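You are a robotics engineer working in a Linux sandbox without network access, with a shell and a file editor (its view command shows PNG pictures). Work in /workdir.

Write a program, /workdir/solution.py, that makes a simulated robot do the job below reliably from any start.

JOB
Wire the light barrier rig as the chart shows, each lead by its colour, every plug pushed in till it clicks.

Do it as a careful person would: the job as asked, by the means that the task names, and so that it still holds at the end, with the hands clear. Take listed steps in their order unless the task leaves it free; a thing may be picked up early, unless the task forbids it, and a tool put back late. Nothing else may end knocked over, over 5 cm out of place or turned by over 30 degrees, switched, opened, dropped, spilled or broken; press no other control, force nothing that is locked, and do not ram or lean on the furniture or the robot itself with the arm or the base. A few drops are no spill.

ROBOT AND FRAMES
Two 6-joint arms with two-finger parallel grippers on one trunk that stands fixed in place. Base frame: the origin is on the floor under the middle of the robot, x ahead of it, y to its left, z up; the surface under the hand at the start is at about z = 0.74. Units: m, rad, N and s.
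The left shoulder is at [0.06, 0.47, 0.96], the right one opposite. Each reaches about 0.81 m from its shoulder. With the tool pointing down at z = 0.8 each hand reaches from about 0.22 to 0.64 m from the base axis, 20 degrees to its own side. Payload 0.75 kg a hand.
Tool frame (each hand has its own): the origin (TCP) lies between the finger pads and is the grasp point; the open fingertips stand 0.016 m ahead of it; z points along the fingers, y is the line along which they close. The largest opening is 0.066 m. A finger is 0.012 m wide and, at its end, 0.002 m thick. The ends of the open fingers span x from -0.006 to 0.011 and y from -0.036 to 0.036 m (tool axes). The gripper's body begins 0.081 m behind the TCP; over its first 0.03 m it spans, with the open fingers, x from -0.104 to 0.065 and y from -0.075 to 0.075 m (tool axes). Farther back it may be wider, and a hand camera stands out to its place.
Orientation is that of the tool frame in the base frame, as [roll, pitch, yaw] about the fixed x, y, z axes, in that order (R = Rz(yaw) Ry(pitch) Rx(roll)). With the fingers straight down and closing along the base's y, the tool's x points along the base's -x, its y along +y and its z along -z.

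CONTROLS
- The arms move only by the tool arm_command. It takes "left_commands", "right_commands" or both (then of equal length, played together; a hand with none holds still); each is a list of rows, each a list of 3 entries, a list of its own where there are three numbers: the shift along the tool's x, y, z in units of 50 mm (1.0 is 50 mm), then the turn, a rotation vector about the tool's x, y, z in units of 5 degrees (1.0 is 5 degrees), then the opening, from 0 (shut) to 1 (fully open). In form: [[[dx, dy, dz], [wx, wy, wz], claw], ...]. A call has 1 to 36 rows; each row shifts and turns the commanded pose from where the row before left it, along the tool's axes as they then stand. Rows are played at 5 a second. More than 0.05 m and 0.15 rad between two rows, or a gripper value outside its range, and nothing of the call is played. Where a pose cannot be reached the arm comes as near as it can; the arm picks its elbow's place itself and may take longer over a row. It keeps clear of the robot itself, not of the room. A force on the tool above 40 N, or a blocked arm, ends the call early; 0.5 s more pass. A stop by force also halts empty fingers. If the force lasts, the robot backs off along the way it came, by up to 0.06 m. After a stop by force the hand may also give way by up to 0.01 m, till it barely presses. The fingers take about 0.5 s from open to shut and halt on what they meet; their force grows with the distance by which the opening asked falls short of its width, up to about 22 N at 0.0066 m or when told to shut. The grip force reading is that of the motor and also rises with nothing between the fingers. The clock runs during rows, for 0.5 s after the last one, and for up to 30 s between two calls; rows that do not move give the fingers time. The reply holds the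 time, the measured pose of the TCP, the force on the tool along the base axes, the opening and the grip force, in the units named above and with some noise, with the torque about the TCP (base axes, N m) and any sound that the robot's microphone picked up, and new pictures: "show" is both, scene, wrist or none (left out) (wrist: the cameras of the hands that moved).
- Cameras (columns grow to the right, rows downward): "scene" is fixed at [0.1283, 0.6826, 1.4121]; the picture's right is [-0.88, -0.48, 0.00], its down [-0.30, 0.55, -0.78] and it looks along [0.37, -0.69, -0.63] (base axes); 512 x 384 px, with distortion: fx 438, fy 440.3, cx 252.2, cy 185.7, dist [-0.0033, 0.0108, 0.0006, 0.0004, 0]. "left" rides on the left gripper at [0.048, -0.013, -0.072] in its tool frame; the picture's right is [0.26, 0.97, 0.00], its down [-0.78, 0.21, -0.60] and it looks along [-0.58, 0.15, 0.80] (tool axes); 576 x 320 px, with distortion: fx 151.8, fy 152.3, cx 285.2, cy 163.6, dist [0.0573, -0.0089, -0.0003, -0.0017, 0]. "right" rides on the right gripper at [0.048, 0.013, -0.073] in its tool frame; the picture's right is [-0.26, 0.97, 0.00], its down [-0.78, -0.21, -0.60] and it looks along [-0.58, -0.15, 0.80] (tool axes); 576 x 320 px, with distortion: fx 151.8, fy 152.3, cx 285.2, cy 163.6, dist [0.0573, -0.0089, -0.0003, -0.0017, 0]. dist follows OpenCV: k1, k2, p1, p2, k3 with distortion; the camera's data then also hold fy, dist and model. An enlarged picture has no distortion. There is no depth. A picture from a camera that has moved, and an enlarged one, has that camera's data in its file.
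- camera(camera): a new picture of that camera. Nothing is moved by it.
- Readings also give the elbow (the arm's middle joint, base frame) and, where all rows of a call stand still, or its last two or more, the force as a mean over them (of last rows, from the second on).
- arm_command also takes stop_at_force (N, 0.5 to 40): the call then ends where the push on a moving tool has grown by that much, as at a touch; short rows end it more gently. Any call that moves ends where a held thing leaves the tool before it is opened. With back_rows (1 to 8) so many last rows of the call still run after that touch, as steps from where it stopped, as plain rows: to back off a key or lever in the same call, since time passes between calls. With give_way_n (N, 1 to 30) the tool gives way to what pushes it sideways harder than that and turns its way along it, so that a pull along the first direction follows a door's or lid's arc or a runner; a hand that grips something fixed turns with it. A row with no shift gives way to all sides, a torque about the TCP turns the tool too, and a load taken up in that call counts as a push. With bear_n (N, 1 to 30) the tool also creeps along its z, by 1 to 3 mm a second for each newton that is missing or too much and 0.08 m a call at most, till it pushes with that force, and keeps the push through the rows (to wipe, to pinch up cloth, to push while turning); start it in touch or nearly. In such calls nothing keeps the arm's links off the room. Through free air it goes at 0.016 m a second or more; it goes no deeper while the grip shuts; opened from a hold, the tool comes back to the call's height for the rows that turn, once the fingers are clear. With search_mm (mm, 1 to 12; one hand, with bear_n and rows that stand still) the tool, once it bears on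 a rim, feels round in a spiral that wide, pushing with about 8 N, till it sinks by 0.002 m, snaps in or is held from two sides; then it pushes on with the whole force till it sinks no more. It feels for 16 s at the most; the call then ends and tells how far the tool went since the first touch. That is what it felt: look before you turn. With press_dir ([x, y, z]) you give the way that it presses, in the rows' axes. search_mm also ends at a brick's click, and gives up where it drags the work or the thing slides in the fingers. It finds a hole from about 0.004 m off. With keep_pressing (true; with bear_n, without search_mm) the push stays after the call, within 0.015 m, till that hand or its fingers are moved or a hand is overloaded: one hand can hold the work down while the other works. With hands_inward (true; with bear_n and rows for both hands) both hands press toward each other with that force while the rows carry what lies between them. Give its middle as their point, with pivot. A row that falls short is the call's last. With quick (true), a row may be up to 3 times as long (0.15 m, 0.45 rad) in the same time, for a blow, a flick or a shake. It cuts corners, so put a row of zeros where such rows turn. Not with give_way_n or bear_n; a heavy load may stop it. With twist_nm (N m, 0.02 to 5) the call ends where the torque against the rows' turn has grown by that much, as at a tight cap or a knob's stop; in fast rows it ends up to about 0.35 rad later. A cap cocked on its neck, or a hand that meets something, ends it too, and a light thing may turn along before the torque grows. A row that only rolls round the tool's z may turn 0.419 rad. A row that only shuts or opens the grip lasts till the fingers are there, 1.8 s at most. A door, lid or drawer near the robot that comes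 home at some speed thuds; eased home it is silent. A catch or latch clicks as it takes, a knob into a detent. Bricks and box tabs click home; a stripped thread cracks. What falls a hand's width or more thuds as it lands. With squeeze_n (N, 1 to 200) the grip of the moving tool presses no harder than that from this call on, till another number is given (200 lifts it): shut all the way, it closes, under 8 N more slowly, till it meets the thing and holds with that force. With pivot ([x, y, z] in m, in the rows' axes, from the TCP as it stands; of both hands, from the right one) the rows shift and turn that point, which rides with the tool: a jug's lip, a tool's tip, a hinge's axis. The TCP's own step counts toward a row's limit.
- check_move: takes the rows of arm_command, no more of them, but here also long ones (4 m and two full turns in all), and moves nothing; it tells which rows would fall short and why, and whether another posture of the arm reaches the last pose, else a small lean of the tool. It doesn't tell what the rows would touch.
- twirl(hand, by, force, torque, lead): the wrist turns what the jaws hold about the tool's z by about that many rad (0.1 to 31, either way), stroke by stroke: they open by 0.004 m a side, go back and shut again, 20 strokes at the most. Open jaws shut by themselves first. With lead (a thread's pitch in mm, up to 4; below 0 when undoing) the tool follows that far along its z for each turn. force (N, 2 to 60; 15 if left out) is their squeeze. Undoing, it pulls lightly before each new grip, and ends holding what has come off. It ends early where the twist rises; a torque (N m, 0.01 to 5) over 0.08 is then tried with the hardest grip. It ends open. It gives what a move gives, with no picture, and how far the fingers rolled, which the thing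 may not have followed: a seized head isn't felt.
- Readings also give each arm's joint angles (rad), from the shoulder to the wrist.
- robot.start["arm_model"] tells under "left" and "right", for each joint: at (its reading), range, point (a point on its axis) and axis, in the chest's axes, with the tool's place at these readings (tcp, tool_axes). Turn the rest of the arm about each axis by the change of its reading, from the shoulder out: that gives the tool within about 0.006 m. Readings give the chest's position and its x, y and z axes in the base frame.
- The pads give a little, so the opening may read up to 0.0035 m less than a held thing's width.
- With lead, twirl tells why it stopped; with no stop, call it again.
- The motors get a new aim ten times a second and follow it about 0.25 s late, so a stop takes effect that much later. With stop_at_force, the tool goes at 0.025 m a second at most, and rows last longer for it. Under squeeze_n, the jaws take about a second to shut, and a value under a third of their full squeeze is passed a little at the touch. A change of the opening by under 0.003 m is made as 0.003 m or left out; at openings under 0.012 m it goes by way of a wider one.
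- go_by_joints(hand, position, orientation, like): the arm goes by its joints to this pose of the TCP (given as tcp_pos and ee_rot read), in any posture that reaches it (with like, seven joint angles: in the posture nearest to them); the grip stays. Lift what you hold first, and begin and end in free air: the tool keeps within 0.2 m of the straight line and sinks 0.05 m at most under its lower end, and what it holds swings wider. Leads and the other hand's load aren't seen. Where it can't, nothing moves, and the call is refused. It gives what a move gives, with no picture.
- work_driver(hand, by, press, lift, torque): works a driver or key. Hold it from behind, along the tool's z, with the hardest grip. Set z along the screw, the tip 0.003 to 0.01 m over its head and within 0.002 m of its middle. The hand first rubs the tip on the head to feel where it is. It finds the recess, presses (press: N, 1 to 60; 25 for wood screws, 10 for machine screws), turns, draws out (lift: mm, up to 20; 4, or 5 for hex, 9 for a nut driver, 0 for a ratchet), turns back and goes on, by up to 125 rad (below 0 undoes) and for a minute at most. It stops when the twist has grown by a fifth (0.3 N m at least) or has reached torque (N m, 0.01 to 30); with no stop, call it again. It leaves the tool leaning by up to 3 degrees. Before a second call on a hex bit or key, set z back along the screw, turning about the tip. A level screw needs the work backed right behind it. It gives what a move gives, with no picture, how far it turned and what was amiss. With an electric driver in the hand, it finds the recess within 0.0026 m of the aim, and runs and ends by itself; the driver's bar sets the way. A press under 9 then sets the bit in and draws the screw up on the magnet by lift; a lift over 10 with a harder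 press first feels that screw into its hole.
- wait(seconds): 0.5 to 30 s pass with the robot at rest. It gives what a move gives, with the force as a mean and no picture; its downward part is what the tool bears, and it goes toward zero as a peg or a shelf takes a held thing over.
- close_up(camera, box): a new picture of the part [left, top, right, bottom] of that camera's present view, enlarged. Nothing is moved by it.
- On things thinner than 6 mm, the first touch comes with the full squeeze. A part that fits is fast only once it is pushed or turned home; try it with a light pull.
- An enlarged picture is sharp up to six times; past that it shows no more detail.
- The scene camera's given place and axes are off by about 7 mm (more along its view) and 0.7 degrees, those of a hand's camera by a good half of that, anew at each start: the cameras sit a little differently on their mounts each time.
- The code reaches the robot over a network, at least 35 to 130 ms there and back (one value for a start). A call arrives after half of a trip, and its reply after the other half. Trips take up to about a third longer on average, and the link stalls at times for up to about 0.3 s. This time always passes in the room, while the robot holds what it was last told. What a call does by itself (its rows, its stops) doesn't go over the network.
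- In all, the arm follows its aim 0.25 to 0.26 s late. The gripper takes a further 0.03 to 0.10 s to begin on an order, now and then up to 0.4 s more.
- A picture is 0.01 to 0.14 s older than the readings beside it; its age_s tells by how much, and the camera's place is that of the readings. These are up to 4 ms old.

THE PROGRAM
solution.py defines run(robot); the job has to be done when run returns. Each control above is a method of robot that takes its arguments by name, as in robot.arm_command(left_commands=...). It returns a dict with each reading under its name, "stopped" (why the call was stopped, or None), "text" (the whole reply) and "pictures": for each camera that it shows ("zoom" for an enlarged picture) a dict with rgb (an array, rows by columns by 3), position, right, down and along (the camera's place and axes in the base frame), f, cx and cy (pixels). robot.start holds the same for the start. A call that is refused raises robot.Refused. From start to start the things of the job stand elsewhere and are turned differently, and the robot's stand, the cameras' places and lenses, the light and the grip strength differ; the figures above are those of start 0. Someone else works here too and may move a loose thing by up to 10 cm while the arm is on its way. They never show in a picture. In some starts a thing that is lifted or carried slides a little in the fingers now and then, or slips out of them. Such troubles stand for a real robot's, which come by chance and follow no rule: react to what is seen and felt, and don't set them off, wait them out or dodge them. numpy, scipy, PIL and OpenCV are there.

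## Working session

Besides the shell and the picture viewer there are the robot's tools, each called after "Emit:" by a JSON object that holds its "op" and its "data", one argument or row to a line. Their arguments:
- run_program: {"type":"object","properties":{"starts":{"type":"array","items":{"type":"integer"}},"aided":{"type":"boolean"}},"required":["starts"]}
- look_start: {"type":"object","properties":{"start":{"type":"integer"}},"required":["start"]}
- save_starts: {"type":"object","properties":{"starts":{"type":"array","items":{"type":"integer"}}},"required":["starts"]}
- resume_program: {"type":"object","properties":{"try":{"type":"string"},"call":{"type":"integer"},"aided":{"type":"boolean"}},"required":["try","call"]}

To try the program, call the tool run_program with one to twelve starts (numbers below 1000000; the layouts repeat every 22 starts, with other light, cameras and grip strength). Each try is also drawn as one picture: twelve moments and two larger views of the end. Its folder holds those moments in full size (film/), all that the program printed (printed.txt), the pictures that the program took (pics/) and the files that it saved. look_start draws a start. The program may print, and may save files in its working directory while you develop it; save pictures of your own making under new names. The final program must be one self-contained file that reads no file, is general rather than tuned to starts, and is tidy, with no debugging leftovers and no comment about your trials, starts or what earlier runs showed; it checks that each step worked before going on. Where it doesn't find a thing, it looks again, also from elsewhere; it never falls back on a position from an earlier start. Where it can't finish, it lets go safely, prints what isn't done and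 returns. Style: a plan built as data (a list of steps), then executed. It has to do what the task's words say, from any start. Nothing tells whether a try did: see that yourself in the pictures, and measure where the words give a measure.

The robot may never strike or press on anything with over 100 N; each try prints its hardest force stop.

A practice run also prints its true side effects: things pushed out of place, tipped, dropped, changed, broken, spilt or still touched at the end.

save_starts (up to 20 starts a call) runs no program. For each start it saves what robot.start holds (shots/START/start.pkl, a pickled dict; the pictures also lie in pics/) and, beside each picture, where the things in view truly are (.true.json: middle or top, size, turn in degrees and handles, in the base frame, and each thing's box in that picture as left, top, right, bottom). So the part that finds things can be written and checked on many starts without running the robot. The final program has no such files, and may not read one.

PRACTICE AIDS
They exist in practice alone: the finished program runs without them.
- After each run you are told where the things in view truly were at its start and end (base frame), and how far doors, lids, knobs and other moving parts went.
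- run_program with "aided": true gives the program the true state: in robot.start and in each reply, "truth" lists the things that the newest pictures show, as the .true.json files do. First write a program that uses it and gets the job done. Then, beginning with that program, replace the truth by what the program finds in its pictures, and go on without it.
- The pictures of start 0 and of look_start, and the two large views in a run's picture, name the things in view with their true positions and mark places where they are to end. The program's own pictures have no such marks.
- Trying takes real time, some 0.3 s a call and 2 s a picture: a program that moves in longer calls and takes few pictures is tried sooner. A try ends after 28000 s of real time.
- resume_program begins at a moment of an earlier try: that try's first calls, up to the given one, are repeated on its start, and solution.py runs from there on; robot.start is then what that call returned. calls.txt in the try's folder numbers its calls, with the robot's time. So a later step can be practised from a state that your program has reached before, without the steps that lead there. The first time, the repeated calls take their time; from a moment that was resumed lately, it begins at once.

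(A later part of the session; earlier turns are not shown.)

```bash
cd /workdir && cat src/g_job.py; cat devtail.py build.py
```

```text
# ----------------------------------------------------------------------------------- the job
# Stations are x, y, z (m), yaw, pitch (degrees) for the left hand.

PARKING = (0.30, 0.42, 1.05, -15, 0)
SURVEY_STATIONS = ((0.35, 0.17, 1.03, -15, -15), (0.40, 0.17, 1.03, -15, 8))
RIG_STATIONS = ((0.36, 0.13, 0.94, -15, 46), (0.40, 0.06, 0.95, -15, 52), (0.32, 0.08, 0.93, -15, 50))
CALIBRATION_STATIONS = ((-0.10, 0.12, 0.86, 15, 35, -25), (-0.15, 0.25, 0.85, 0, 45),  # x, y from the rig
                        (-0.12, 0.12, 0.93, -70, 15), (-0.20, 0.38, 0.98, -45, 35))
CARRY_HEIGHT = TABLE + 80 * MM
FINGER_BOX = (170, 85, 406, 216)


class Job:
    """The robot at the bench, with what it has found out and done so far."""

    def __init__(self, robot):
        self.arms = [Arm(robot, "right"), Arm(robot, "left")]
        self.rig, self.wiring, self.sightings = None, None, []
        self.active, self.seated = None, set()

    def park(self, arm):
        arm.move(shifted(arm.pose, max(0, 0.9 - arm.pose[2, 3]) * UP), arm.station(*PARKING))

    def use(self, arm):
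        """Let this arm have the bench to itself."""
        if self.active not in (None, arm):
            self.park(self.active)
        self.active = arm

    def tune_camera(self, arm):
        views = [arm.zoom(FINGER_BOX)]
        for station in SURVEY_STATIONS + RIG_STATIONS:
            arm.move(arm.station(*station))
            views.append(arm.zoom(FINGER_BOX))
            if station == SURVEY_STATIONS[-1]:
                balance_colours(arm)
            if station in RIG_STATIONS and (shift := camera_shift(views)) is not None:
                arm.mount_twist[:3] = shift
                return
        raise Setback(f"the {arm.side} camera does not show its fingers")

    def find_rig(self, arm):
        for station in RIG_STATIONS:
            arm.move(arm.station(*station))
            if (block := find_block(arm.look_wide())) is None:
                continue
            view = arm.look_at(block + lattice([-0.07, 0.0], [-0.13, 0.13], [0.0]))
            if (ports := find_ports(view)) is not None:
                self.rig = self.rig or Rig(ports)
                self.sightings += [(view, socket, pixel) for socket, pixel in zip(PORTS, view.project(ports))]
                calibrate(self.rig, self.arms, self.sightings)
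                return
        raise Setback(f"the {arm.side} camera does not show the rig")

    def sight_sockets(self, arm):
        """Take the bearings of up to four sockets from where the hand is, and calibrate anew."""
        field, sockets = arm.present_view(), self.rig.sockets
        shown = np.flatnonzero(field.shows_freely(sockets, margin=4 * MM)
                               & (unit(sockets - field.origin) @ self.rig.inward > 0.4))
        n = len(self.sightings)  #dev
        for socket in shown[np.linspace(0, len(shown) - 1, min(4, len(shown))).round().astype(int)]:
            view = arm.look_around(sockets[socket], 25 * MM)
            if (ring := fit_ring(view, sockets[socket], self.rig.inward)) is not None:
                self.sightings.append((view, socket, view.project(ring)))
        calibrate(self.rig, self.arms, self.sightings)
        r = calibrate(self.rig, self.arms, self.sightings)  #dev
        print('  cal', shown, [int(s[1]) for s in self.sightings[n:]], np.round(r[2 * n:], 1), 'rms %.2f' % r.std())  #dev

    def measure_rig(self, arm):
        """Calibrate the arm by taking the sockets' bearings from several postures."""
        self.use(arm)
        self.tune_camera(arm)
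        self.find_rig(arm)
        self.sight_sockets(arm)
        for x, y, z, *angles in CALIBRATION_STATIONS:
            x, y, _ = placed(self.rig.pose, [x, arm.sign * y, 0])
            arm.move(arm.station(x, max(arm.sign * y, 0.1), z, *angles))
            self.sight_sockets(arm)
        print('CAL', arm.side, arm.joint_errors * 1e3, arm.mount_twist * 1e3, self.rig.pose[:2, 3] * 1e3, '%.1f' % (yaw_of(self.rig.inward) / DEG), now())  #dev

    def read_wiring(self):
        arm, face = self.active, self.rig.pose[0, 3]
        for station in ((face - 0.14, 0.10, 1.03, -20, 60), (face - 0.18, 0.16, 1.0, -15, 68), (face - 0.1, 0.04, 1.06, -20, 55)):
            arm.move(arm.station(*station))
            if wiring := read_chart(arm.look_wide(), self.rig):
                print('CHART', [c for _, c in DEBUG[-1].most_common(3)], ''.join(c[0] for c in wiring))  #dev
                self.wiring = wiring
                return
        raise Setback("the chart cannot be read")

    def survey(self, colour):
        """A map of the bench and the loose plugs of that colour on it, by one hand's camera or both."""
        wanted = 2 - sum(self.wiring[socket] == colour for socket in self.seated)
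        views = []
        for arm in sorted(self.arms, key=lambda arm: arm is not self.active):
            self.use(arm)
            arm.claw = 1.0
            for station in SURVEY_STATIONS[::-1]:
                self.travel(arm, arm.station(*station))
                views += arm.look_wide()
            table = Map(views, frame([0.39, 0, LYING_HEIGHT]), 0.52, 1.1, 2 * MM)
            plugs = table.plugs(colour, self.free_floor(table))[:wanted]
            print(' survey', arm.side, colour, np.array(DEBUG[-len(plugs) - 1:]) * 100, [(placed(p, [-.0325, 0, 0])[:2] * 1e3).round().tolist() + [round(yaw_of(p[:3, 0]) / DEG)] for p in plugs], now())  #dev
            cv2.imwrite('map%03d.jpg' % (len(LOG) - 1), np.clip(table.image[::-1, :, ::-1], 0, 255).astype(np.uint8))  #dev
            if len(plugs) == wanted:
                break
        return table, plugs

    def free_floor(self, table):
        """The map's cells that show neither the rig nor a plug seated in it."""
        rise = (SOCKET_HEIGHT - LYING_HEIGHT) / np.maximum(table.eyes[..., 2:] - LYING_HEIGHT, 0.1)
        x, y, _ = np.moveaxis(self.rig.local(table.grid + rise * (table.eyes - table.grid)), -1, 0)
        free = self.rig.local(table.grid)[..., 0] < -5 * MM
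        for socket in self.seated:
            free &= (x < -PLUG_LENGTH) | (abs(y - SOCKET_PLACES[socket]) > 15 * MM)
        return free

    def travel(self, arm, *goals):
        """Go up, across at a distance from the rig, and down through the goals."""
        ends = []
        for pose in (arm.pose, goals[0]):
            raised = shifted(pose, max(0, CARRY_HEIGHT - pose[2, 3]) * UP)
            ends.append([raised, shifted(raised, min(0, -0.1 - self.rig.local(pose[:3, 3])[0]) * self.rig.inward)])
        arm.move(*ends[0], *ends[1][::-1], *goals)

    def fits(self, arm, tool, leeway=0.1):
        return headroom(tool, self.rig, self.seated) > 2 * MM and arm.chain.leeway(tool) > leeway

    def choose_approach(self, socket):
        """The arm, and the pitch and roll of its hand, that best push a plug into this socket."""
        def merit(approach):
            held = Grip(USUAL_BACK, approach.pitch).held
            tool = pushing_pose(self.rig.sockets[socket] + HOME_DEPTH * self.rig.inward, self.rig.inward, approach.roll, held)
            return (min(approach.arm.chain.leeway(tool), 0.22) + 30 * min(headroom(tool, self.rig, self.seated), 5 * MM)
                    + approach.arm.sign * tool[1, 3] - 0.1 * abs(approach.roll) - 0.2 * approach.pitch)

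        return max((Approach(arm, pitch * DEG, -arm.sign * roll * DEG)
                    for arm in self.arms for pitch in (20, 30) for roll in (0, 8, 16, 24, 32)), key=merit)

    def choose_grip(self, table, plugs, arms, attitudes, approach):
        """The plug, arm and grip that serve best: clear of other things, and fit for pushing in if that can be."""
        options = []
        for rank, plug in enumerate(plugs):
            for arm, angles, back in itertools.product(arms, attitudes, np.arange(16, 50, 3) * MM):
                grip = Grip(back, *angles)
                cost = (6 * (1 - table.share(["mat"], grip.footprint(plug))) + (not approach.takes(arm, grip))
                        + 0.3 * rank + 1e3 * (back - USUAL_BACK) ** 2 + 0.1 * abs(grip.turn)
                        + 0.4 * abs(grip.roll) + 0.4 * abs(grip.pitch - approach.pitch) - 0.3 * arm.sign * plug[1, 3])
                options.append((cost, plug, arm, grip))
        for cost, plug, arm, grip in sorted(options, key=lambda option: option[0]):
            if self.fits(arm, grip.tool(plug)):
                print('  grip', arm.side, 'cost %.2f' % cost, np.array([grip.back * 1e3, grip.pitch / DEG, grip.roll / DEG, grip.turn / DEG]), 'clutter %.2f' % (1 - table.share(["mat"], grip.footprint(plug))))  #dev
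                return plug, arm, grip
        raise Setback("no hand can get at the plug")

    def pick_up(self, colour, plug, arm, grip, approach):
        """Take the plug from the table; gives the grip as it was made."""
        self.use(arm)
        arm.claw = HOVER_OPENING / FULL_OPENING
        self.travel(arm, shifted(grip.tool(plug), 45 * MM * UP))
        middle = plug @ frame([-USUAL_BACK, 0, 0])
        view = arm.look_around(middle[:3, 3], 50 * MM)
        patch = Map([view], middle, 0.14, 0.14, MM)
        nearest = min(patch.plugs(colour, self.free_floor(patch)), default=None,
                      key=lambda found: norm(found[:3, 3] - plug[:3, 3]))
        if nearest is None or (plug := fit_plug(view, nearest, colour, (2, 2, 2.5, 4, 5))) is None:
            raise Setback("the plug is no longer where it was seen")
        print('  hover', twist_between(middle @ frame([USUAL_BACK, 0, 0]), plug) * 1e3, 'sup %.2f like %.2f' % DEBUG[-1][3:], 'truth', truth_of(colour, plug), now())  #dev
        plug, arm, grip = self.choose_grip(patch, [plug], [arm], [(grip.pitch, grip.roll, grip.turn)], approach)

        arm.claw = PICK_OPENING / FULL_OPENING
        arm.edge_to(shifted(grip.tool(plug), 22 * MM * UP))
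        view = arm.look_around(placed(plug, [-USUAL_BACK, 0, 0]), 32 * MM)
        old = plug  #dev
        if (plug := fit_plug(view, plug, colour, (2, 2, 1.5, 3, 3))) is None:
            raise Setback("the plug has moved")
        print('  low  ', twist_between(old, plug) * 1e3, 'sup %.2f like %.2f' % DEBUG[-1][3:], 'truth', truth_of(colour, plug))  #dev
        for height in (11, 4, 0):
            arm.edge_to(shifted(grip.tool(plug), height * MM * UP))
            print('   down', height, twist_between(grip.tool(plug), arm.pose)[:3] @ plug[:3, :3] * 1e3, end='')  #dev
        arm.set_opening(0)
        print(' opening %.1f' % (arm.reading("opening") * 1e3))  #dev
        if abs(arm.reading("opening") - HELD_OPENING) > 1.5 * MM:
            raise Setback("the fingers did not close on the plug alone")
        return grip

    def let_go(self, arm):
        arm.relax()
        arm.set_opening(PICK_OPENING)
        arm.move(arm.pose @ frame([0, 0, -15 * MM]), arm.pose @ frame([0, 0, -35 * MM]), stride=12 * MM)

    def lay_down(self, table, arm, grip, approach):
        """Lay the held plug on free mat, pointing at the rig, where the arm that is to push it in can take it."""
        around = lattice(np.linspace(-75, 10, 18), np.linspace(-28, 28, 15), [0]) * MM
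        spots = [pointing([x, y, LYING_HEIGHT], heading(yaw * DEG))
                 for x, y, yaw in lattice(np.arange(0.31, 0.53, 0.015), np.arange(-0.21, 0.22, 0.015), (-25, 0, 25))]
        spots.sort(key=lambda spot: abs(spot[1, 3] - 0.04 * approach.arm.sign) + 0.05 * abs(spot[1, 0])
                   + 0.3 * abs(spot[0, 3] - 0.38) - 6 * table.share(["mat"], placed(spot, around)))
        for spot in spots:
            retake = Grip(USUAL_BACK + 10 * MM, approach.pitch).tool(spot)
            if self.fits(arm, grip.tool(spot), 0.15) and self.fits(approach.arm, retake, 0.2):
                break
        else:
            raise Setback("there is no room to lay the plug down")
        print('  lay', spot[:2, 3] * 1e3, round(yaw_of(spot[:3, 0]) / DEG), 'mat %.2f' % table.share(["mat"], placed(spot, around)), now())  #dev
        self.travel(arm, shifted(grip.tool(spot), 14 * MM * UP))
        for height in (6, 1.5):
            arm.edge_to(shifted(grip.tool(spot), height * MM * UP))
        self.let_go(arm)

    def line_up(self, socket, approach, held):
        """Bring the plug before the socket and look at both: gives the socket's centre and the plug's pose in the hand."""
        arm, inward, hole = approach.arm, self.rig.inward, self.rig.sockets[socket]
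        eye = placed(inv(arm.pose), arm.present_view().origin)[1]
        aside = frame([0, np.sign(eye) * np.clip(1.5 * (abs(eye) - 11 * MM), 0, 14 * MM), 0])
        self.travel(arm, *(pushing_pose(hole - gap * MM * inward + 2 * MM * UP, inward, approach.roll, held) @ aside
                           for gap in (50, 38, 30)))
        view = arm.look_around(placed(arm.pose @ held, [-USUAL_BACK, 0, 0]), 30 * MM)
        plug = fit_plug(view, view.tool @ held, self.wiring[socket], (4, 0.7, 2, 5, 1.5))
        if plug is None:
            raise Setback("the plug does not sit right in the fingers")
        print('  held', DEBUG[-1][2] / [MM, MM, MM, DEG, DEG], 'sup %.2f like %.2f' % DEBUG[-1][3:], 'truth', truth_of(self.wiring[socket], plug), now())  #dev
        ring = fit_ring(arm.look_around(hole, 14 * MM), hole, inward, 12 * MM, 12 * MM)
        if ring is None:
            raise Setback("the socket does not show")
        print('  ring', (ring - hole) @ self.rig.pose[:3, :3] * 1e3, 'score %.2f unexpl %.2f blur %.1f' % DEBUG[-1])  #dev
        return ring, inv(view.tool) @ plug

    def push_in(self, approach, ring, held):
        """Lead the pin into the socket and push ever harder till it clicks."""
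        arm, inward = approach.arm, self.rig.inward

        def depth():
            return ((arm.pose @ held)[:3, 3] - ring) @ inward

        def tell(tag):  #dev
            t = twist_between(pushing_pose(ring, inward, approach.roll, held) @ held, arm.pose @ held).reshape(2, 3) @ self.rig.pose[:3, :3]  #dev
            print('    ', tag, t[0] * 1e3, t[1] / DEG, arm.reading('contact_force'))  #dev

        for reach in (-20, -13, -8, -5, -3, -1, 1, 2.5):
            arm.edge_to(pushing_pose(ring + reach * MM * inward, inward, approach.roll, held))
            tell('at %4.1f' % reach)  #dev
        start, aim = depth(), arm.aim
        arm.heard.clear()
        for force in (2, 4, 6, 8, 10, 12, 14, 16, 18, 19, 20, 21, 22, 23, 24, 25, 26):
            played = arm.steer([arm.pushing(shifted(aim, (depth() - start) * inward), force * inward)])
            tell('F %2d' % force)  #dev
            if "snap" in arm.heard or not played or (force >= 12 and depth() < 2.5 * MM):
                break
        return "snap" in arm.heard

    def connect(self, socket):
        """Get a plug of the socket's colour and push it in."""
        colour, approach = self.wiring[socket], self.choose_approach(socket)
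        leftmost = socket == self.wiring.index(colour)
        print('SOCKET', socket, colour, approach.arm.side, approach.pitch / DEG, approach.roll / DEG, now())  #dev
        for _ in range(5):
            try:
                table, plugs = self.survey(colour)
                middle = np.mean([plug[:3, 3] for plug in plugs] or [0], axis=0)
                plugs.sort(key=lambda plug: (plug[:3, 3] - middle) @ plug[:3, 1], reverse=leftmost)
                attitudes = DEG * lattice((approach.pitch / DEG, 0, -15), (0, 8, -8, 17, -17), (0, 180))
                plug, arm, grip = self.choose_grip(table, plugs, self.arms, attitudes, approach)
                grip = self.pick_up(colour, plug, arm, grip, approach)
                if not approach.takes(arm, grip):
                    self.lay_down(table, arm, grip, approach)
                    continue
                ring, held = self.line_up(socket, approach, grip.held)
                if not self.push_in(approach, ring, held):
                    arm.relax()
                    arm.move(shifted(arm.pose, -40 * MM * self.rig.inward), stride=8 * MM)
                    self.lay_down(table, arm, grip, approach)
                    raise Setback("the plug did not click")
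                self.seated.add(socket)
                self.let_go(arm)
                return
            except Setback as setback:
                print('  SETBACK', setback, now())  #dev
                self.let_go(self.active)
        print('FAILED', socket)


def run(robot):
    job = Job(robot)
    for arm in job.arms:
        job.park(arm)
    for arm in job.arms:
        job.measure_rig(arm)
    job.read_wiring()
    for socket in (0, 3, 7, 4, 1, 2, 6, 5):
        job.connect(socket)
    job.travel(job.active, job.active.station(*PARKING))


# ---- development harness
import sys, pickle, time, traceback
np.set_printoptions(suppress=True, linewidth=220, precision=1)
LOG = []; FITS = []
class Recorder:
    def __init__(s, robot):
        s.robot = robot; s.start = robot.start; s.Refused = robot.Refused; LOG.append(('start', {}, robot.start))
    def __getattr__(s, name):
        def call(**kw):
            r = getattr(s.robot, name)(**kw)
            q = dict(r); q['pictures'] = {k: {a: b for a, b in p.items() if a != 'rgb'} for k, p in (r.get('pictures') or {}).items()}
            LOG.append((name, kw, q))
            if r.get('stopped') or r.get('heard') or 'out of reach' in r['text']:
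                print('   !!', len(LOG) - 1, r.get('stopped'), r.get('heard'), 'OUT OF REACH' if 'out of reach' in r['text'] else '')
            return r
        return call
def now():
    return '[%d t=%.0f]' % (len(LOG) - 1, next(r['clock'] for _, _, r in LOG[::-1] if 'clock' in r))
def truth_of(colour, pose):
    c = placed(pose, [-.0325, 0, 0])
    T = [np.array(t['centre']) for t in LOG[-1][2].get('truth') or [] if t['name'] == colour + ' plug']
    return min(((t - c) @ pose[:3, :3] * 1e3 for t in T), key=norm, default=None)
def _wrap(f):
    def g(view, *a, **k):
        DEBUG.clear(); r = f(view, *a, **k)
        d = {n: v for n, v in vars(view).items() if n not in ('rgb', 'arm')}
        FITS.append(dict(f=f.__name__, view=d, gain=view.arm.colour_gain, side=view.arm.side, a=a, k=k, r=r))
        return r
    return g
_zoom = Arm.zoom
def zoom(s, box):
    v = _zoom(s, box); v.call = len(LOG) - 1; return v
Arm.zoom = zoom
fit_plug = _wrap(fit_plug); fit_ring = _wrap(fit_ring)
_run = run
def run(robot):
    if 'REPLAY' not in globals(): sys.stdout = open('out.txt', 'w', buffering=1)
    t = time.time()
    try: _run(Recorder(robot))
    except Exception: traceback.print_exc(file=sys.stdout)
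    finally:
        print('END', now(), 'real %.0f cpu %.0f' % (time.time() - t, time.process_time()))
        if 'REPLAY' not in globals(): pickle.dump((LOG, FITS), open('log.pkl', 'wb'))
import glob,sys,re
def text(final=False,extra=None):
    s=''
    for f in sorted(glob.glob('/workdir/src/[a-z]*.py')):
        t=open(f).read();s+=('\n' if s else '')+t
    if final: return ''.join(l for l in s.splitlines(True) if not l.rstrip().endswith('#dev'))
    return s+'\nDEBUG=[]\n'+(open(extra).read() if extra else '')+open('/workdir/devtail.py').read()
if __name__=='__main__':
    a=sys.argv[1:];s=text(a==['final'],a[0] if a and a[0]!='final' else None);compile(s,'solution.py','exec');open('/workdir/solution.py','w').write(s);print(len(s.splitlines()),'lines')
```

```bash
cd /workdir && cat brief.py pushes.py pics.py hd.py lay.py ed.py t4.py; ls runs | tail -8; ls runs/019_start0 | head -40; python lay.py
```

```text
import sys,re,glob
def brief(f,only=None):
    o='';on=only is None
    for l in open(f):
        w=l.split()
        if not w: continue
        if w[0]=='SOCKET':
            on=only is None or w[1] in only
            if on:o+='\n%s%s %s:'%(w[1],w[2][0],w[3][0])
            continue
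        if not on and w[0]!='END': continue
        if w[0]=='survey': o+=' m%s'%w[-2][1:]+''.join('(%d,%d,%d)'%tuple(map(float,x.split(','))) for x in re.findall(r'\[(-?[\d.]+, -?[\d.]+, -?\d+)\]',l))
        elif w[0]=='grip': v=[float(x) for x in re.findall(r'\[(.*?)\]',l)[0].split()];g=' %s%d'%(w[1][0].upper(),v[0])+('/%d/%d/%d'%tuple(v[1:]) if v[1:]!=[20,0,0] else '')+(' c'+w[-1] if float(w[-1])>.04 else '')
        elif w[0]=='down': o+=g
        elif w[0]=='lay': v=re.findall(r'-?[\d.]+',l);o+=' lay(%d,%d,%d)'%tuple(map(float,v[:3]))+(' mat'+v[3] if float(v[3])<.97 else '')
        elif w[0]=='SETBACK': o+=' !'+' '.join(w[1:-2])[-40:]+w[-2]+']'
        elif w[0]=='!!': o+=' <'+('40N' if 'limit' in l else ' '.join(x for x in w[2:] if x!='None')[:70])+'>'
        elif w[0][0].isupper() and w[0] not in('CAL','CHART','F') or 'Error' in l: o+=' '+l.strip()
    return o
if __name__=='__main__':
  for a in sys.argv[2:] or ['*']:
    s,*only=a.split(':')
    for f in sorted(glob.glob(f'runs/{int(sys.argv[1]):03d}_start{s}/out.txt')): print('==',f.split('/')[1],brief(f,only[0] if only else None))
import re,sys,glob,numpy as np
np.set_printoptions(suppress=True,linewidth=220,precision=1)
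def vec(s): return np.array([float(x) for x in s.split()])
def pushes(run):
  for f in sorted(glob.glob(f'runs/{int(run):03d}_*/out.txt')):
    cur=[];sock='';end=''
    for l in open(f):
        m=re.match(r'\s+(at|F) +(-?[\d.]+) \[(.*?)\] \[(.*?)\] \[(.*?)\]',l)
        if m: cur.append((m[1],float(m[2]),*[vec(m[k]) for k in(3,4,5)]));continue
        if '!!' in l: end=('STOP' if 'limit' in l else '')+('snap' if 'snap' in l else '');continue
        if cur: yield dict(s=f.split('start')[1].split('/')[0],sock=sock,held=held,ring=ring,cur=cur,end=end,call=call,ht=ht);cur=[];end=''
        if l.startswith('SOCKET'): w=l.split();sock='%s%s %s%d'%(w[1],w[2][0],w[3][0],abs(float(w[5])))
        if l.startswith('  held'): v=re.findall(r'\[(.*?)\]',l);held=vec(v[0]);call=v[-1].split()[0];ht=vec(v[1]) if len(v)>2 else None
        if l.startswith('  ring'): ring=vec(re.findall(r'\[(.*?)\]',l)[0])
if __name__=='__main__':
  for p in pushes(sys.argv[1]):
    c=p['cur'];g=lambda t,v:next((x[2] for x in c if x[:2]==(t,v)),None)
    if len(sys.argv)>2: o=' '.join('%s%g:%.1f/%d'%(a[0],b,q[0],np.linalg.norm(F)) for a,b,q,r,F in c[int(sys.argv[2]):])
    else: o='held %s t%s ring %s a1 %.1f F10 %s last F%d %s'%(p['held'],p['ht'],p['ring'],g('at',1)[0],g('F',10),c[-1][1],c[-1][2])
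    print(re.sub(' +',' ',' '.join([p['s'],p['call'],p['sock'],o,p['end']])))
from hd import *
import os
if os.path.exists('v/a.png'):os.remove('v/a.png')
ims=[];lab=[];cols=int(sys.argv[1]);scale=float(sys.argv[2])
for a in sys.argv[3:]:
    run,rng=a.split(':');n,s=run.split('_');F=zoomfiles(n,s)
    for r in rng.split(','):
        if r[0]=='m':
            ims.append(cv2.imread(rundir(n,s)+'/map%03d.jpg'%int(r[1:]))[...,::-1]);lab.append(f'{s}:{r}');continue
        lo,hi=(r.split('-')*2)[:2]
        for k in range(int(lo),int(hi)+1):
            if k in F: ims.append(cv2.imread(F[k])[...,::-1]);lab.append(f'{s}:{k}')
vis.grid(ims,'v/a.png',cols,scale,lab);print(len(ims),ims[0].shape)
import pickle,glob,sys,time,copy
from vis import *
import vis
np.set_printoptions(suppress=True,linewidth=200,precision=3)
for _f in sorted(glob.glob('/workdir/src/*.py')): exec(compile(open(_f).read(),_f,'exec'))
class Fake:
    def __init__(s,start): s.start=start
def load010(s):
    log=pickle.load(open(f'/workdir/runs/010_start{s}/log.pkl','rb'));rb=Fake(log[0][2]);arms={h:Arm(rb,h) for h in('left','right')};V={}
    for i,(h,c,r) in enumerate(log[1:],1):
        if h=='zoom': V[i]=View(r['pictures']['zoom'],arms[c])
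        else:
            arms[h].reply=r
            if r['pictures']: V[i]=View(r['pictures'][h],arms[h])
    return arms,V,log
S010=[23,25,26,28,29,30,35,19,20,21,31,32]
def rundir(n,s): return f'/workdir/runs/{int(n):03d}_start{s}'
def loadrun(n,s): return pickle.load(open(rundir(n,s)+'/log.pkl','rb'))
def fitview(n,s,F):
    v=View.__new__(View);vars(v).update(F['view'])
    v.rgb=(cv2.imread(rundir(n,s)+'/pics/%03d_zoom.png'%v.call)[...,::-1]*F['gain']).astype(np.float32);return v
def dots(v,P,im=None,c=(255,0,0)):
    im=np.clip(v.rgb,0,255).astype(np.uint8).copy() if im is None else im
    for p in v.project(P): cv2.circle(im,tuple(int(x) for x in np.round(p*16)),16,c,-1,cv2.LINE_AA,4)
    return im
import functools
loadrun=functools.lru_cache(4)(loadrun)
@functools.lru_cache(64)
def zoomfiles(n,s):
    F=sorted(glob.glob(rundir(n,s)+'/pics/*_zoom.png'),key=lambda f:int(f.split('/')[-1].split('_')[0]))
    return dict(zip([i for i,l in enumerate(loadrun(n,s)[0]) if l[0]=='close_up'],F))
def fitview(n,s,F):
    v=View.__new__(View);vars(v).update(F['view'])
    v.rgb=(cv2.imread(zoomfiles(n,s)[v.call])[...,::-1]*F['gain']).astype(np.float32);return v
import json,numpy as np
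def things(s):
    out={}
    for c in ('scene','left','right'):
        for t in json.load(open(f'/workdir/shots/{s}/pics/000_{c}.true.json'))['things']:
            p=t.get('centre',t.get('top'))
            out[(t['name'],tuple(np.round(p,3)))]=t
    return list(out.values())
if __name__=='__main__':
  for s in range(22):
    T=things(s);print(s,' '.join('%s(%d,%d)'%(t['name'][0],t['centre'][0]*1e3,t['centre'][1]*1e3) for t in sorted(T,key=lambda t:t['name']) if 'plug' in t['name']),'| B',[np.round(t.get('centre',t.get('top')),3)[:2].tolist() for t in T if 'block' in t['name']])
def sub(f,a,b,n=1):
    f='/workdir/src/'+f+'.py' if '.' not in f else f
    s=open(f).read();assert s.count(a)>=1 and (n==0 or s.count(a)==n),(f,a,s.count(a));open(f,'w').write(s.replace(a,b))
def cut(f,a,b,new):
    f='/workdir/src/'+f+'.py';s=open(f).read();i=s.index(a);j=s.index(b,i+1) if b else len(s);open(f,'w').write(s[:i]+new+s[j:])
from pushes import *
for p in pushes(sys.argv[1]):
    if f"{p['s']}:{p['call']}" in sys.argv[3:]:
        print(p['s'],p['call'],p['sock'])
        for c in p['cur'][slice(*map(int,sys.argv[2].split(':')))]: print(re.sub(' +',' ',' %s %g %s %s %s'%c))
018_start1
018_start19
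018_start3
018_start4
018_start8
019_start0
019_start1
019_start8
calls.txt
film
film.png
log.pkl
map081.jpg
map119.jpg
map161.jpg
map203.jpg
map245.jpg
map290.jpg
map310.jpg
map361.jpg
map396.jpg
map433.jpg
map453.jpg
map496.jpg
map541.jpg
map583.jpg
map628.jpg
map671.jpg
map713.jpg
map749.jpg
map769.jpg
map813.jpg
map858.jpg
map894.jpg
map905.jpg
map916.jpg
map927.jpg
map938.jpg
map945.jpg
out.txt
pics
printed.txt
solution.py
0 b(477,169) b(522,179) o(373,12) o(418,4) p(320,-104) p(360,-82) y(316,149) y(362,153) | B []
1 b(437,45) b(482,53) o(425,-113) o(452,-135) p(274,19) p(316,39) y(284,167) y(327,185) | B []
2 b(369,19) b(405,47) o(380,-125) o(417,-154) p(276,-99) p(317,-111) y(266,87) y(312,91) | B []
3 b(359,166) b(399,145) o(320,-64) o(357,-38) p(237,-143) y(211,192) y(256,180) | B []
4 b(385,-6) b(429,6) o(384,-93) o(424,-116) p(275,-291) p(321,-288) y(258,-18) y(302,-5) | B []
5 b(377,65) b(421,79) o(446,-43) o(487,-62) p(318,-163) p(365,-157) y(324,178) y(368,192) | B []
6 b(422,100) b(449,112) o(442,-151) o(469,-175) p(299,-77) p(345,-77) y(300,43) y(344,31) | B []
7 b(470,155) b(515,141) o(445,-101) o(486,-82) p(333,-100) p(375,-117) y(362,43) y(397,11) | B []
8 b(481,271) b(519,297) o(427,-61) o(473,-63) p(420,62) p(465,62) y(276,155) y(322,162) | B []
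9 b(415,67) b(453,42) o(441,-181) o(486,-173) p(329,-201) p(373,-189) y(324,163) y(365,183) | B []
10 b(315,96) b(353,102) o(407,-167) o(453,-166) p(244,-100) p(289,-93) y(219,114) y(272,94) | B []
11 b(470,140) b(515,135) o(458,-189) o(504,-184) p(299,-77) p(344,-85) y(324,26) y(368,11) | B []
12 b(431,91) b(468,64) o(401,-40) o(441,-19) p(279,-52) p(325,-50) y(238,93) y(284,88) | B []
13 b(398,174) b(435,211) o(401,-38) o(439,-63) p(316,33) p(355,56) y(298,187) y(348,195) | B []
14 b(392,122) b(435,109) o(309,-111) o(349,-118) p(218,-19) p(262,-19) y(215,140) y(262,139) | B []
15 b(463,152) b(507,167) o(454,-153) o(499,-146) p(317,-167) p(360,-185) y(317,167) y(360,185) | B []
16 b(419,189) b(465,184) o(436,-78) o(476,-58) p(285,-134) p(331,-139) y(285,197) y(328,215) | B []
17 b(434,67) b(479,57) o(387,-128) o(427,-145) p(286,-164) p(332,-160) y(262,-48) y(309,-48) | B []
18 b(430,81) b(472,65) o(378,-142) o(423,-131) p(363,-21) p(401,-45) y(238,89) y(282,76) | B []
19 b(394,214) b(440,209) o(275,12) o(314,-11) p(187,-114) p(233,-110) y(212,143) y(259,142) | B []
20 b(380,140) b(419,112) o(373,-84) o(418,-89) p(245,-90) p(291,-92) y(246,207) y(288,188) | B []
21 b(347,200) b(389,182) o(361,3) o(398,29) p(283,-147) p(328,-151) y(211,154) y(257,151) | B []
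```

View /workdir/start0/pics/000_scene.png

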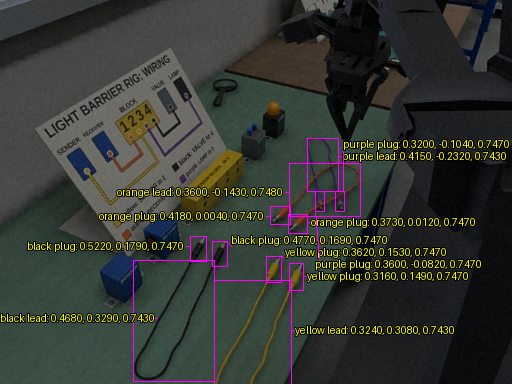

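```bash
cd /workdir && python brief.py 19; python pics.py 4 1 019_0:m81,m161,m310,m453,m628,m769,m894,m945
```

```text
== 019_start0 
0y l: m81(316,148,-83)(362,152,-83) L31 <snap>
3y l: m119(310,148,-75) L31 <40N> lay(340,45,0) !the plug did not click[152] m161(316,42,-75) L31 <40N> lay(400,75,0) !the plug did not click[194] m203(376,63,-52) L28 <40N> lay(340,45,0) !the plug did not click[236] m245(320,40,-75) L31 <40N> lay(505,45,0) !the plug did not click[281] m290(511,-2,-38) L46/20/-8/0 lay(340,45,0) FAILED 3
7p r: m310(361,-87,112)(321,-107,120) R31 <40N> lay(325,-45,0) !the plug did not click[352] m361(326,-96,-8)(320,-49,0) R31 <snap>
4p r: m396(333,-71,68) R31 <snap>
1o l: m433(411,-27,60)(434,-36,75) R34 lay(430,30,0) m453(401,62,38)(470,-45,52) L34 <40N> lay(430,0,0) !the plug did not click[487] m496(408,-3,0)(454,-31,0) L31 <40N> lay(415,45,0) !the plug did not click[532] m541(394,47,0)(444,-26,-15) L25 lay(505,45,0) !the plug did not click[574] m583(480,40,-15)(445,-27,-30) L31 <40N> lay(340,-15,0) !the plug did not click[619] FAILED 1
2o l: m628(364,-4,15)(310,-15,0) L25 c0.16 <40N> lay(325,30,0) !the plug did not click[662] m671(300,37,0)(378,-36,-8) L31 <40N> lay(460,45,0) !the plug did not click[704] m713(401,-70,-38)(434,42,-8) L34 <snap>
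6b r: m749(522,178,-75)(478,168,-75) L31 lay(385,-45,0) m769(546,131,0)(361,-49,-30) R31 <40N> lay(415,-30,-25) !the plug did not click[804] m813(385,-17,-30)(243,184,90) R31 <40N> lay(385,-75,25) !the plug did not click[849] m858(374,-112,-45)(216,-82,98) R34 <snap>
5b r: m894(226,-36,172) !the plug is no longer where it was seen[896] m905(226,-37,180) !the plug is no longer where it was seen[907] m916(228,-38,-173) !the plug is no longer where it was seen[918] m927(216,-82,98) !the plug is no longer where it was seen[929] m938 m945(526,116,15) L31/20/-17/0 lay(400,-45,0) FAILED 5 END [960 t=1036] real 1271 cpu 47
== 019_start1 
0y l: m79(281,171,-67)(323,189,-67) L31 <stopped in row 13 (left hand): the held thing left the tool; the comma> !e commanded pose is now the measured one[88] m97(366,238,-45)(281,169,-67) L31/20/-8/0 <stopped in row 5 (left hand): the held thing left the tool; the comman> !e commanded pose is now the measured one[106] m115(358,225,-52)(281,169,-67) L31/20/-8/0 <snap>
3y l: m151(279,151,-67) L31/20/-8/0 lay(415,45,0) !the plug did not click[184] m193(396,35,-52) L31 lay(445,-15,0) !the plug did not click[226] m235(433,-21,-60) L31 lay(385,180,0) !the plug did not click[268] m277(361,175,-30) L31 <stopped in row 5 (left hand): the held thing left the tool; the comman> !e commanded pose is now the measured one[286] m295(386,174,-45) L31 <stopped in row 5 (left hand): the held thing left the tool; the comman> !e commanded pose is now the measured one[304] FAILED 3
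7p r: m313(273,19,112)(326,48,105) R31 <snap>
4p r: m349 m356(326,46,105) R31 <snap>
1o l: m392(443,-127,68)(418,-116,75) R22 lay(415,30,0) m412(424,-124,82)(379,21,68) L31/20/-8/0 <snap>
2o l: m457 m464(469,-121,68) R34/20/-8/0 lay(310,45,0) m484(293,41,60) L34 lay(415,45,0) !the plug did not click[518] m527(395,47,30) L25 lay(310,105,0) !the plug did not click[560] m569(312,86,82) L34 lay(355,150,0) !the plug did not click[602] m611(338,100,75) L31 <40N> lay(310,45,0) !the plug did not click[647] FAILED 2
6b r: m656(434,46,-75)(480,56,-75) L31 lay(415,-75,-25) mat0.92 m676(406,-81,-52)(503,28,-90) R31 <40N> lay(415,-135,0) !the plug did not click[713] m722(409,-191,-60)(182,-183,-128) R31 <snap>
5b r: m757(184,-191,-128) !no hand can get at the plug[757] m766(502,28,-75) !no hand can get at the plug[766] m775(173,-48,90) !no hand can get at the plug[775] m784(173,-48,90) !no hand can get at the plug[784] m793(184,-187,-128) !no hand can get at the plug[793] FAILED 5 END [797 t=841] real 1015 cpu 44
== 019_start8 
0y l: m79(282,152,-83)(328,158,-83) L31 <snap>
3y l: m119(273,154,-90) L31 lay(385,120,0) !the plug did not click[152] m161(363,123,-67) L31 <snap>
7p r: m197(469,54,90)(423,54,90) R31 <40N> lay(340,105,25) !the plug did not click[235] m244(427,14,38)(292,94,45) R34 <snap>
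4p l: m280(292,106,105) L31 <snap>
1o l: m317(430,-70,82) m324(473,-68,90)(428,-66,82) R34 lay(475,0,0) m344(451,3,23)(488,-50,45) L31/20/-8/0 lay(430,105,0) !the plug did not click[378] m387(420,148,45) m394(562,-46,7)(420,148,45) L25 <stopped in row 1 (left hand): the arm was blocked; the commanded pose > !the left hand met something[412] <pop> m421(536,248,45) m428(536,248,45)(562,-46,7) L25/20/-8/0 c0.14 <snap>
2o l: m466 m473(562,-48,7) R40/20/8/0 lay(340,105,0) m493 m500(316,138,7) L31 <40N> lay(460,45,0) !the plug did not click[540] m549(380,45,52) L25 c0.23 <snap>
6b r: m585(520,289,-52)(484,267,-52) L49/20/8/0 lay(430,-15,0) <stopped in row 1 (left hand): the held thing left the tool; the comman> !the left hand met something[595] m604(418,-30,-45)(222,86,-98) R31 <40N> lay(430,-150,0) !the plug did not click[639] m648(258,-501,180)(403,-151,-22) R31 <40N> lay(460,-45,0) !the plug did not click[683] m692(430,-49,0)(258,-501,180) R31 <snap>
5b l: m728(258,-501,180) !the plug is no longer where it was seen[731] m741(258,-501,180) !the plug is no longer where it was seen[744] m754(258,-501,180) !the plug is no longer where it was seen[757] m767(258,-501,180) !the plug is no longer where it was seen[770] m780(260,-501,180) !the plug is no longer where it was seen[783] FAILED 5 END [787 t=890] real 1020 cpu 45
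8 (550, 260, 3)
```

View /workdir/v/a.png

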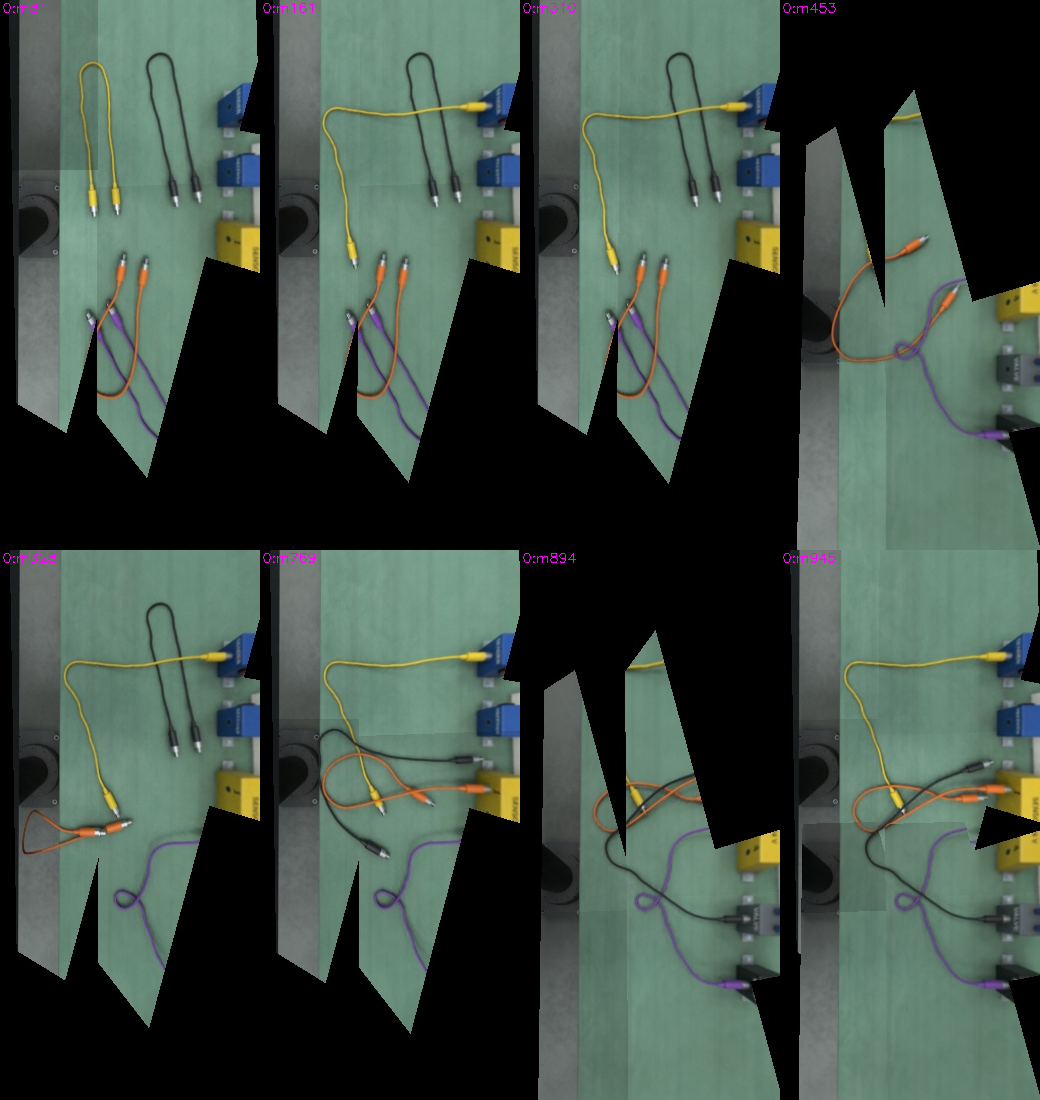

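```bash
cd /workdir && grep -l "bear_n" runs/*/solution.py | head; grep -l search_mm runs/*/solution.py | head -3; ls old; grep -n -A32 "SOCKET 3" runs/019_start0/out.txt | cut -c1-170 | head -36; grep -A40 "SOCKET 4" runs/019_start0/out.txt | cut -c1-120 | sed -n 6,28p
```

```text
runs/013_start0/solution.py
runs/013_start0/solution.py
a_geom.py
ba.py
geo.py
t1.py
t2.py
t3.py
t4.py
t5.py
t6.py
t7.py
t8.py
t9.py
42:SOCKET 3 yellow left 20.0 -16.0 [113 t=103]
43- survey left yellow [134.4 -52.4] [[310.0, 148.0, -75]] [119 t=108]
44-  grip left cost 0.31 [25. 20.  0.  0.] clutter 0.05
45-  hover [ -1.1   0.8   2.    8.    2.1 -10.8] sup 0.91 like 1.44 truth [ 0.4  0.4 -1.6] [121 t=113]
46-  grip left cost -0.04 [31. 20.  0.  0.] clutter 0.00
47-  low   [-0.2  0.9  0.5  4.   1.   3.1] sup 0.92 like 1.48 truth [ 1.4  0.5 -2.2]
48-   down 11 [-0.6 -0.8 10.3]   down 4 [-1.2 -0.6  2.6]   down 0 [-0.2  0.2  0.1] opening 13.8
49-  held [-0.7 -0.6 -0.7  0.3  0.2] sup 1.00 like 1.45 truth [ 1.6  2.2 -1.4] [129 t=123]
50-  ring [ 0.9 -0.3  0. ] score 0.90 unexpl 0.04 blur 0.8
51-     at -20.0 [-19.    0.1   0.9] [0.1 0.1 0.1] [-12.7  13.9   2.9]
52-     at -13.0 [-13.8   0.1   0. ] [ 0.3 -0.  -0.2] [-14.8  13.2   3. ]
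53-     at -8.0 [-8.2 -0.5 -1.8] [-0.2  0.1 -0.3] [-15.1  12.1   3.4]
54-     at -5.0 [-3.4  0.2  0.1] [-0.1 -0.1  0.3] [-1.5  2.3  3.4]
55-     at -3.0 [-3.5 -0.1 -0.6] [-0.1 -0.  -0.1] [-15.9  14.2   2.7]
56-     at -1.0 [-1.   0.1  0.9] [-0.1 -0.  -0.1] [-15.7  14.1   2. ]
57-     at  1.0 [-0.5  0.1  0.8] [0.1 0.2 0.4] [-18.1  16.5   6.7]
58-     at  2.5 [-0.3 -0.9 -0.1] [ 0.2  0.2 -0. ] [-16.4  13.2   7.4]
59-     F  2 [ 0.4 -1.2 -1. ] [ 0.3  0.2 -0.1] [-22.7  17.9   6.3]
60-     F  4 [ 2.3 -1.4 -1.1] [ 0.2  0.1 -0.4] [-23.6  17.4   5. ]
61-     F  6 [ 3.5 -1.3 -0.9] [ 0.1  0.1 -0.4] [-21.2  11.5   5.9]
62-     F  8 [ 4.2 -1.5 -1.6] [ 0.3  0.4 -0.1] [-29.2  19.1   6.8]
63-     F 10 [ 4.3 -1.8 -1.9] [ 0.3  0.5 -0.1] [-34.1  20.    7.8]
64-   !! 144 stopped in row 1 (left hand): the force on the tool passed its limit at 40 N (the readings are from after the stop); the commanded pose is now the measured o
65-     F 12 [ 4.2 -1.5 -2.2] [0.4 0.7 0.1] [-6.   7.2  1.6]
66-  lay [340.  45.] 0 mat 1.00 [146 t=137]
67-  SETBACK the plug did not click [152 t=145]
68- survey left yellow [133.1 -61.2] [[316.0, 42.0, -75]] [161 t=154]
69-  grip left cost 0.36 [25. 20.  0.  0.] clutter 0.05
70-  hover [ -3.5   3.1   2.2  15.    4.  -51.5] sup 0.94 like 1.44 truth [ 1.   0.4 -3. ] [163 t=158]
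71-  grip left cost 0.01 [31. 20.  0.  0.] clutter 0.00
72-  low   [-0.1  0.4  0.2 -6.1 -1.3  0.8] sup 0.92 like 1.50 truth [ 1.5  0.4 -3. ]
73-   down 11 [-0.  -0.2 11.5]   down 4 [-0.9 -0.5  3.1]   down 0 [-0.6 -0.3 -0.8] opening 13.6
74-  held [ 0.3 -0.2  0.   0.3 -0.1] sup 0.90 like 1.48 truth [ 1.7  1.8 -1.4] [171 t=168]
  low   [-0.6 -1.2  0.8 -5.4  2.2 -1.2] sup 0.95 like 1.50 truth [ 3.1 -2.3 -1.7]
   down 11 [ 0.2 -0.2 10.2]   down 4 [ 1.3 -0.3  4.6]   down 0 [-2.  -0.8 -1.8] opening 13.6
  held [ 3.5  0.5  1.  -0.4  0.7] sup 0.96 like 1.43 truth [ 1.7  0.7 -1.8] [406 t=421]
  ring [ 0.8 -0.1 -0.1] score 0.90 unexpl 0.03 blur 1.0
     at -20.0 [-19.5   0.7  -0.1] [-0.  -0.2 -0. ] [-11.9 -13.2   3.5]
     at -13.0 [-14.2   1.1   0.8] [ 0.2 -0.1  0.2] [-11.2 -11.9   2.8]
     at -8.0 [-7.7 -0.5 -0.8] [0.3 0.1 0.2] [-13.7 -13.7   3.2]
     at -5.0 [-4.5  0.  -0.1] [-0.2  0.2 -0.1] [-13.6 -13.4   3.4]
     at -3.0 [-2.8  1.7  1.1] [ 0.2 -0.3 -0.1] [-3.9 -3.1  3.1]
     at -1.0 [-2.  -1.3 -1.4] [ 0.   0.4 -0.2] [-13.4 -13.    2.7]
     at  1.0 [-0.5  0.3  0.4] [-0.2  0.   0.4] [-12.8 -11.8   4. ]
     at  2.5 [ 0.5  1.2 -0.1] [-0.1  0.1  0. ] [-16.2 -16.6   5.4]
     F  2 [ 1.5  1.2 -0.1] [ 0.2  0.2 -0.1] [-6.  -3.1  4.7]
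     F  4 [ 3.3  1.  -0.2] [ 0.1  0.1 -0.3] [-20.6 -14.5   3.8]
     F  6 [ 4.   1.  -0.1] [-0.   0.  -0.1] [-22.8 -14.7   5.7]
     F  8 [ 4.9  1.1 -0.2] [-0.1  0.2 -0.3] [-26.4 -16.9   4.6]
     F 10 [ 5.2  1.2 -0.3] [-0.1  0.3 -0.2] [-28.6 -16.8   5.3]
     F 12 [ 5.3  1.  -0.4] [-0.1  0.4 -0.2] [-21.3  -6.1   4.6]
     F 14 [ 5.9  1.1 -0.4] [ 0.1  0.4 -0.4] [-12.8   2.    4.5]
     F 16 [ 6.1  0.9 -0.5] [ 0.2  0.4 -0.1] [-27.7 -10.6   2.9]
   !! 424 None snap 
     F 18 [10.1 -0.6  1.6] [ 0.1 -0.  -0.2] [-20.4  -3.    2.6]
SOCKET 1 orange left 20.0 0.0 [427 t=438]
```

```bash
cd /workdir && grep -n -B8 -A12 "bear_n" runs/013_start0/solution.py | cut -c1-200 | head -60; tail -30 runs/013_start0/printed.txt | cut -c1-260; ls runs | head -60 | tr '\n' ' '
```

```text
46-    def tr(r): 
47-        t=[t for t in r['truth'] if t['name']=='yellow plug'][-1]; print('     ',t['centre'],t['tilt']); return np.array(t['centre'])
48-    off=np.array([0,0.008,0.002])
49-    for x in (0.50,0.51,0.52,0.53,0.537):
50-        w=np.array([x,0.322+(x-0.547)*0.035,0.775])
51-        d.go(h,w+off,R,0.0,still=1); c=tr(d.zoom(h,[200,130,350,213]))
52-        off[1:]+=0.7*(w-c)[1:]
53-    for n in (6,12,20):
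54:        r=robot.arm_command(left_commands=[[[0,0,0],[0,0,0],0]]*10,bear_n=n,search_mm=4,press_dir=list(R.T@[1,0.03,0]),show='none');print(r['text'])
55-        tr(d.zoom(h,[200,130,350,213]))
56-        if 'click' in r['text']: break
57-    r=robot.arm_command(left_commands=[[[0,0,0],[0,0,0],0.5]]*3,show='none');print(r['text'])
58-    tr(d.zoom(h,[200,130,350,213]))
59-    r=robot.arm_command(left_commands=[[[0.1,0,-.3],[0,0,0],0.5]]*3,show='none');print(r['text'])
60-    tr(d.zoom(h,[200,80,400,190]))
61-    d.zoom('scene',[100,260,185,324])
62-    d.save()
003_start0 004_start0 004_start1 004_start20 004_start4 005_start0 006_start0 007_start0 008_start0 009_start19 010_start19 010_start20 010_start21 010_start23 010_start25 010_start26 010_start28 010_start29 010_start30 010_start31 010_start32 010_start35 011_start0 011_start1 011_start4 012_start0 013_start0 014_start0 015_start0 016_start0 017_start0 018_start0 018_start1 018_start19 018_start3 018_start4 018_start8 019_start0 019_start1 019_start8 
```

```bash
cd /workdir && ls runs/013_start0; cat runs/013_start0/out.txt 2>/dev/null | tail -32 | cut -c1-330; for r in 014 015 016 017; do echo == $r; grep -c . runs/${r}_start0/calls.txt; done; cat x1.py | head -50
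```

```text
calls.txt
film
film.png
log.pkl
out.txt
pics
printed.txt
solution.py
right_moment: [0.0, 0.03, -0.02]
right_opening: 0.066
right_grasp_force: 0.0
right_joint angles: [0.614, -0.192, 0.0, 1.986, 0.005, 1.344, 0.613]
right_elbow: [0.061, -0.4689, 1.266]
left joints allow a turn about the tool's z of: [3.316, -2.618]
chest position: [0.0, -0.0, 0.9601]
chest axes: [[1.0, 0.0, 0.0], [0.0, 1.0, 0.0], [0.0, 0.0, 1.0]]
stops so far: 4, the hardest at 40 N
      [0.541, 0.324, 0.775] 91
clock: 56.8
left_tcp_pos: [0.5349, 0.326, 0.8208]
left_ee_rot: [3.103, 0.084, -3.122]
left_contact_force: [15.0, -5.6, -5.6]
left_moment: [-0.06, -0.32, -0.06]
left_opening: 0.0331
left_grasp_force: 0.0
left_joint angles: [0.319, 0.621, 0.0, 1.471, -0.075, 0.986, 0.379]
left_elbow: [0.2721, 0.4, 1.1689]
right_tcp_pos: [0.2999, -0.2995, 0.9992]
right_ee_rot: [3.136, 0.0, -3.14]
right_contact_force: [0.0, 1.0, 0.2]
right_moment: [-0.04, 0.05, 0.02]
right_opening: 0.066
right_grasp_force: 0.1
right_joint angles: [0.614, -0.192, 0.0, 1.986, 0.005, 1.344, 0.613]
right_elbow: [0.061, -0.4689, 1.266]
left joints allow a turn about the tool's z of: [3.316, -2.618]
chest position: [0.0, -0.0, 0.9601]
chest axes: [[1.0, 0.0, 0.0], [0.0, 1.0, 0.0], [0.0, 0.0, 1.0]]
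stops so far: 4, the hardest at 40 N
      [0.541, 0.324, 0.775] 91
== 014
67
== 015
88
== 016
65
== 017
109
def run(robot):
    job=Job(robot)
    for a in job.arms: job.park(a)
    for a in job.arms: job.measure_rig(a);print(now())
    job.read_wiring();print(now(),job.wiring)
    for arm in job.arms[::-1]:
        job.use(arm);views=[];T=[]
        for st in SURVEY_STATIONS:
            arm.move(arm.station(*st));views+=arm.look_wide();T+=LOG[-1][2]['truth']+LOG[-2][2]['truth']
        LOG[-1][2]['truth']=T
        m=Map(views,frame([.35,0,LYING_HEIGHT]),.44,1.1,2*MM)
        for c in COLOURS: print(arm.side,c,[truth_of(c,p) for p in m.plugs(c)[:2]])
```

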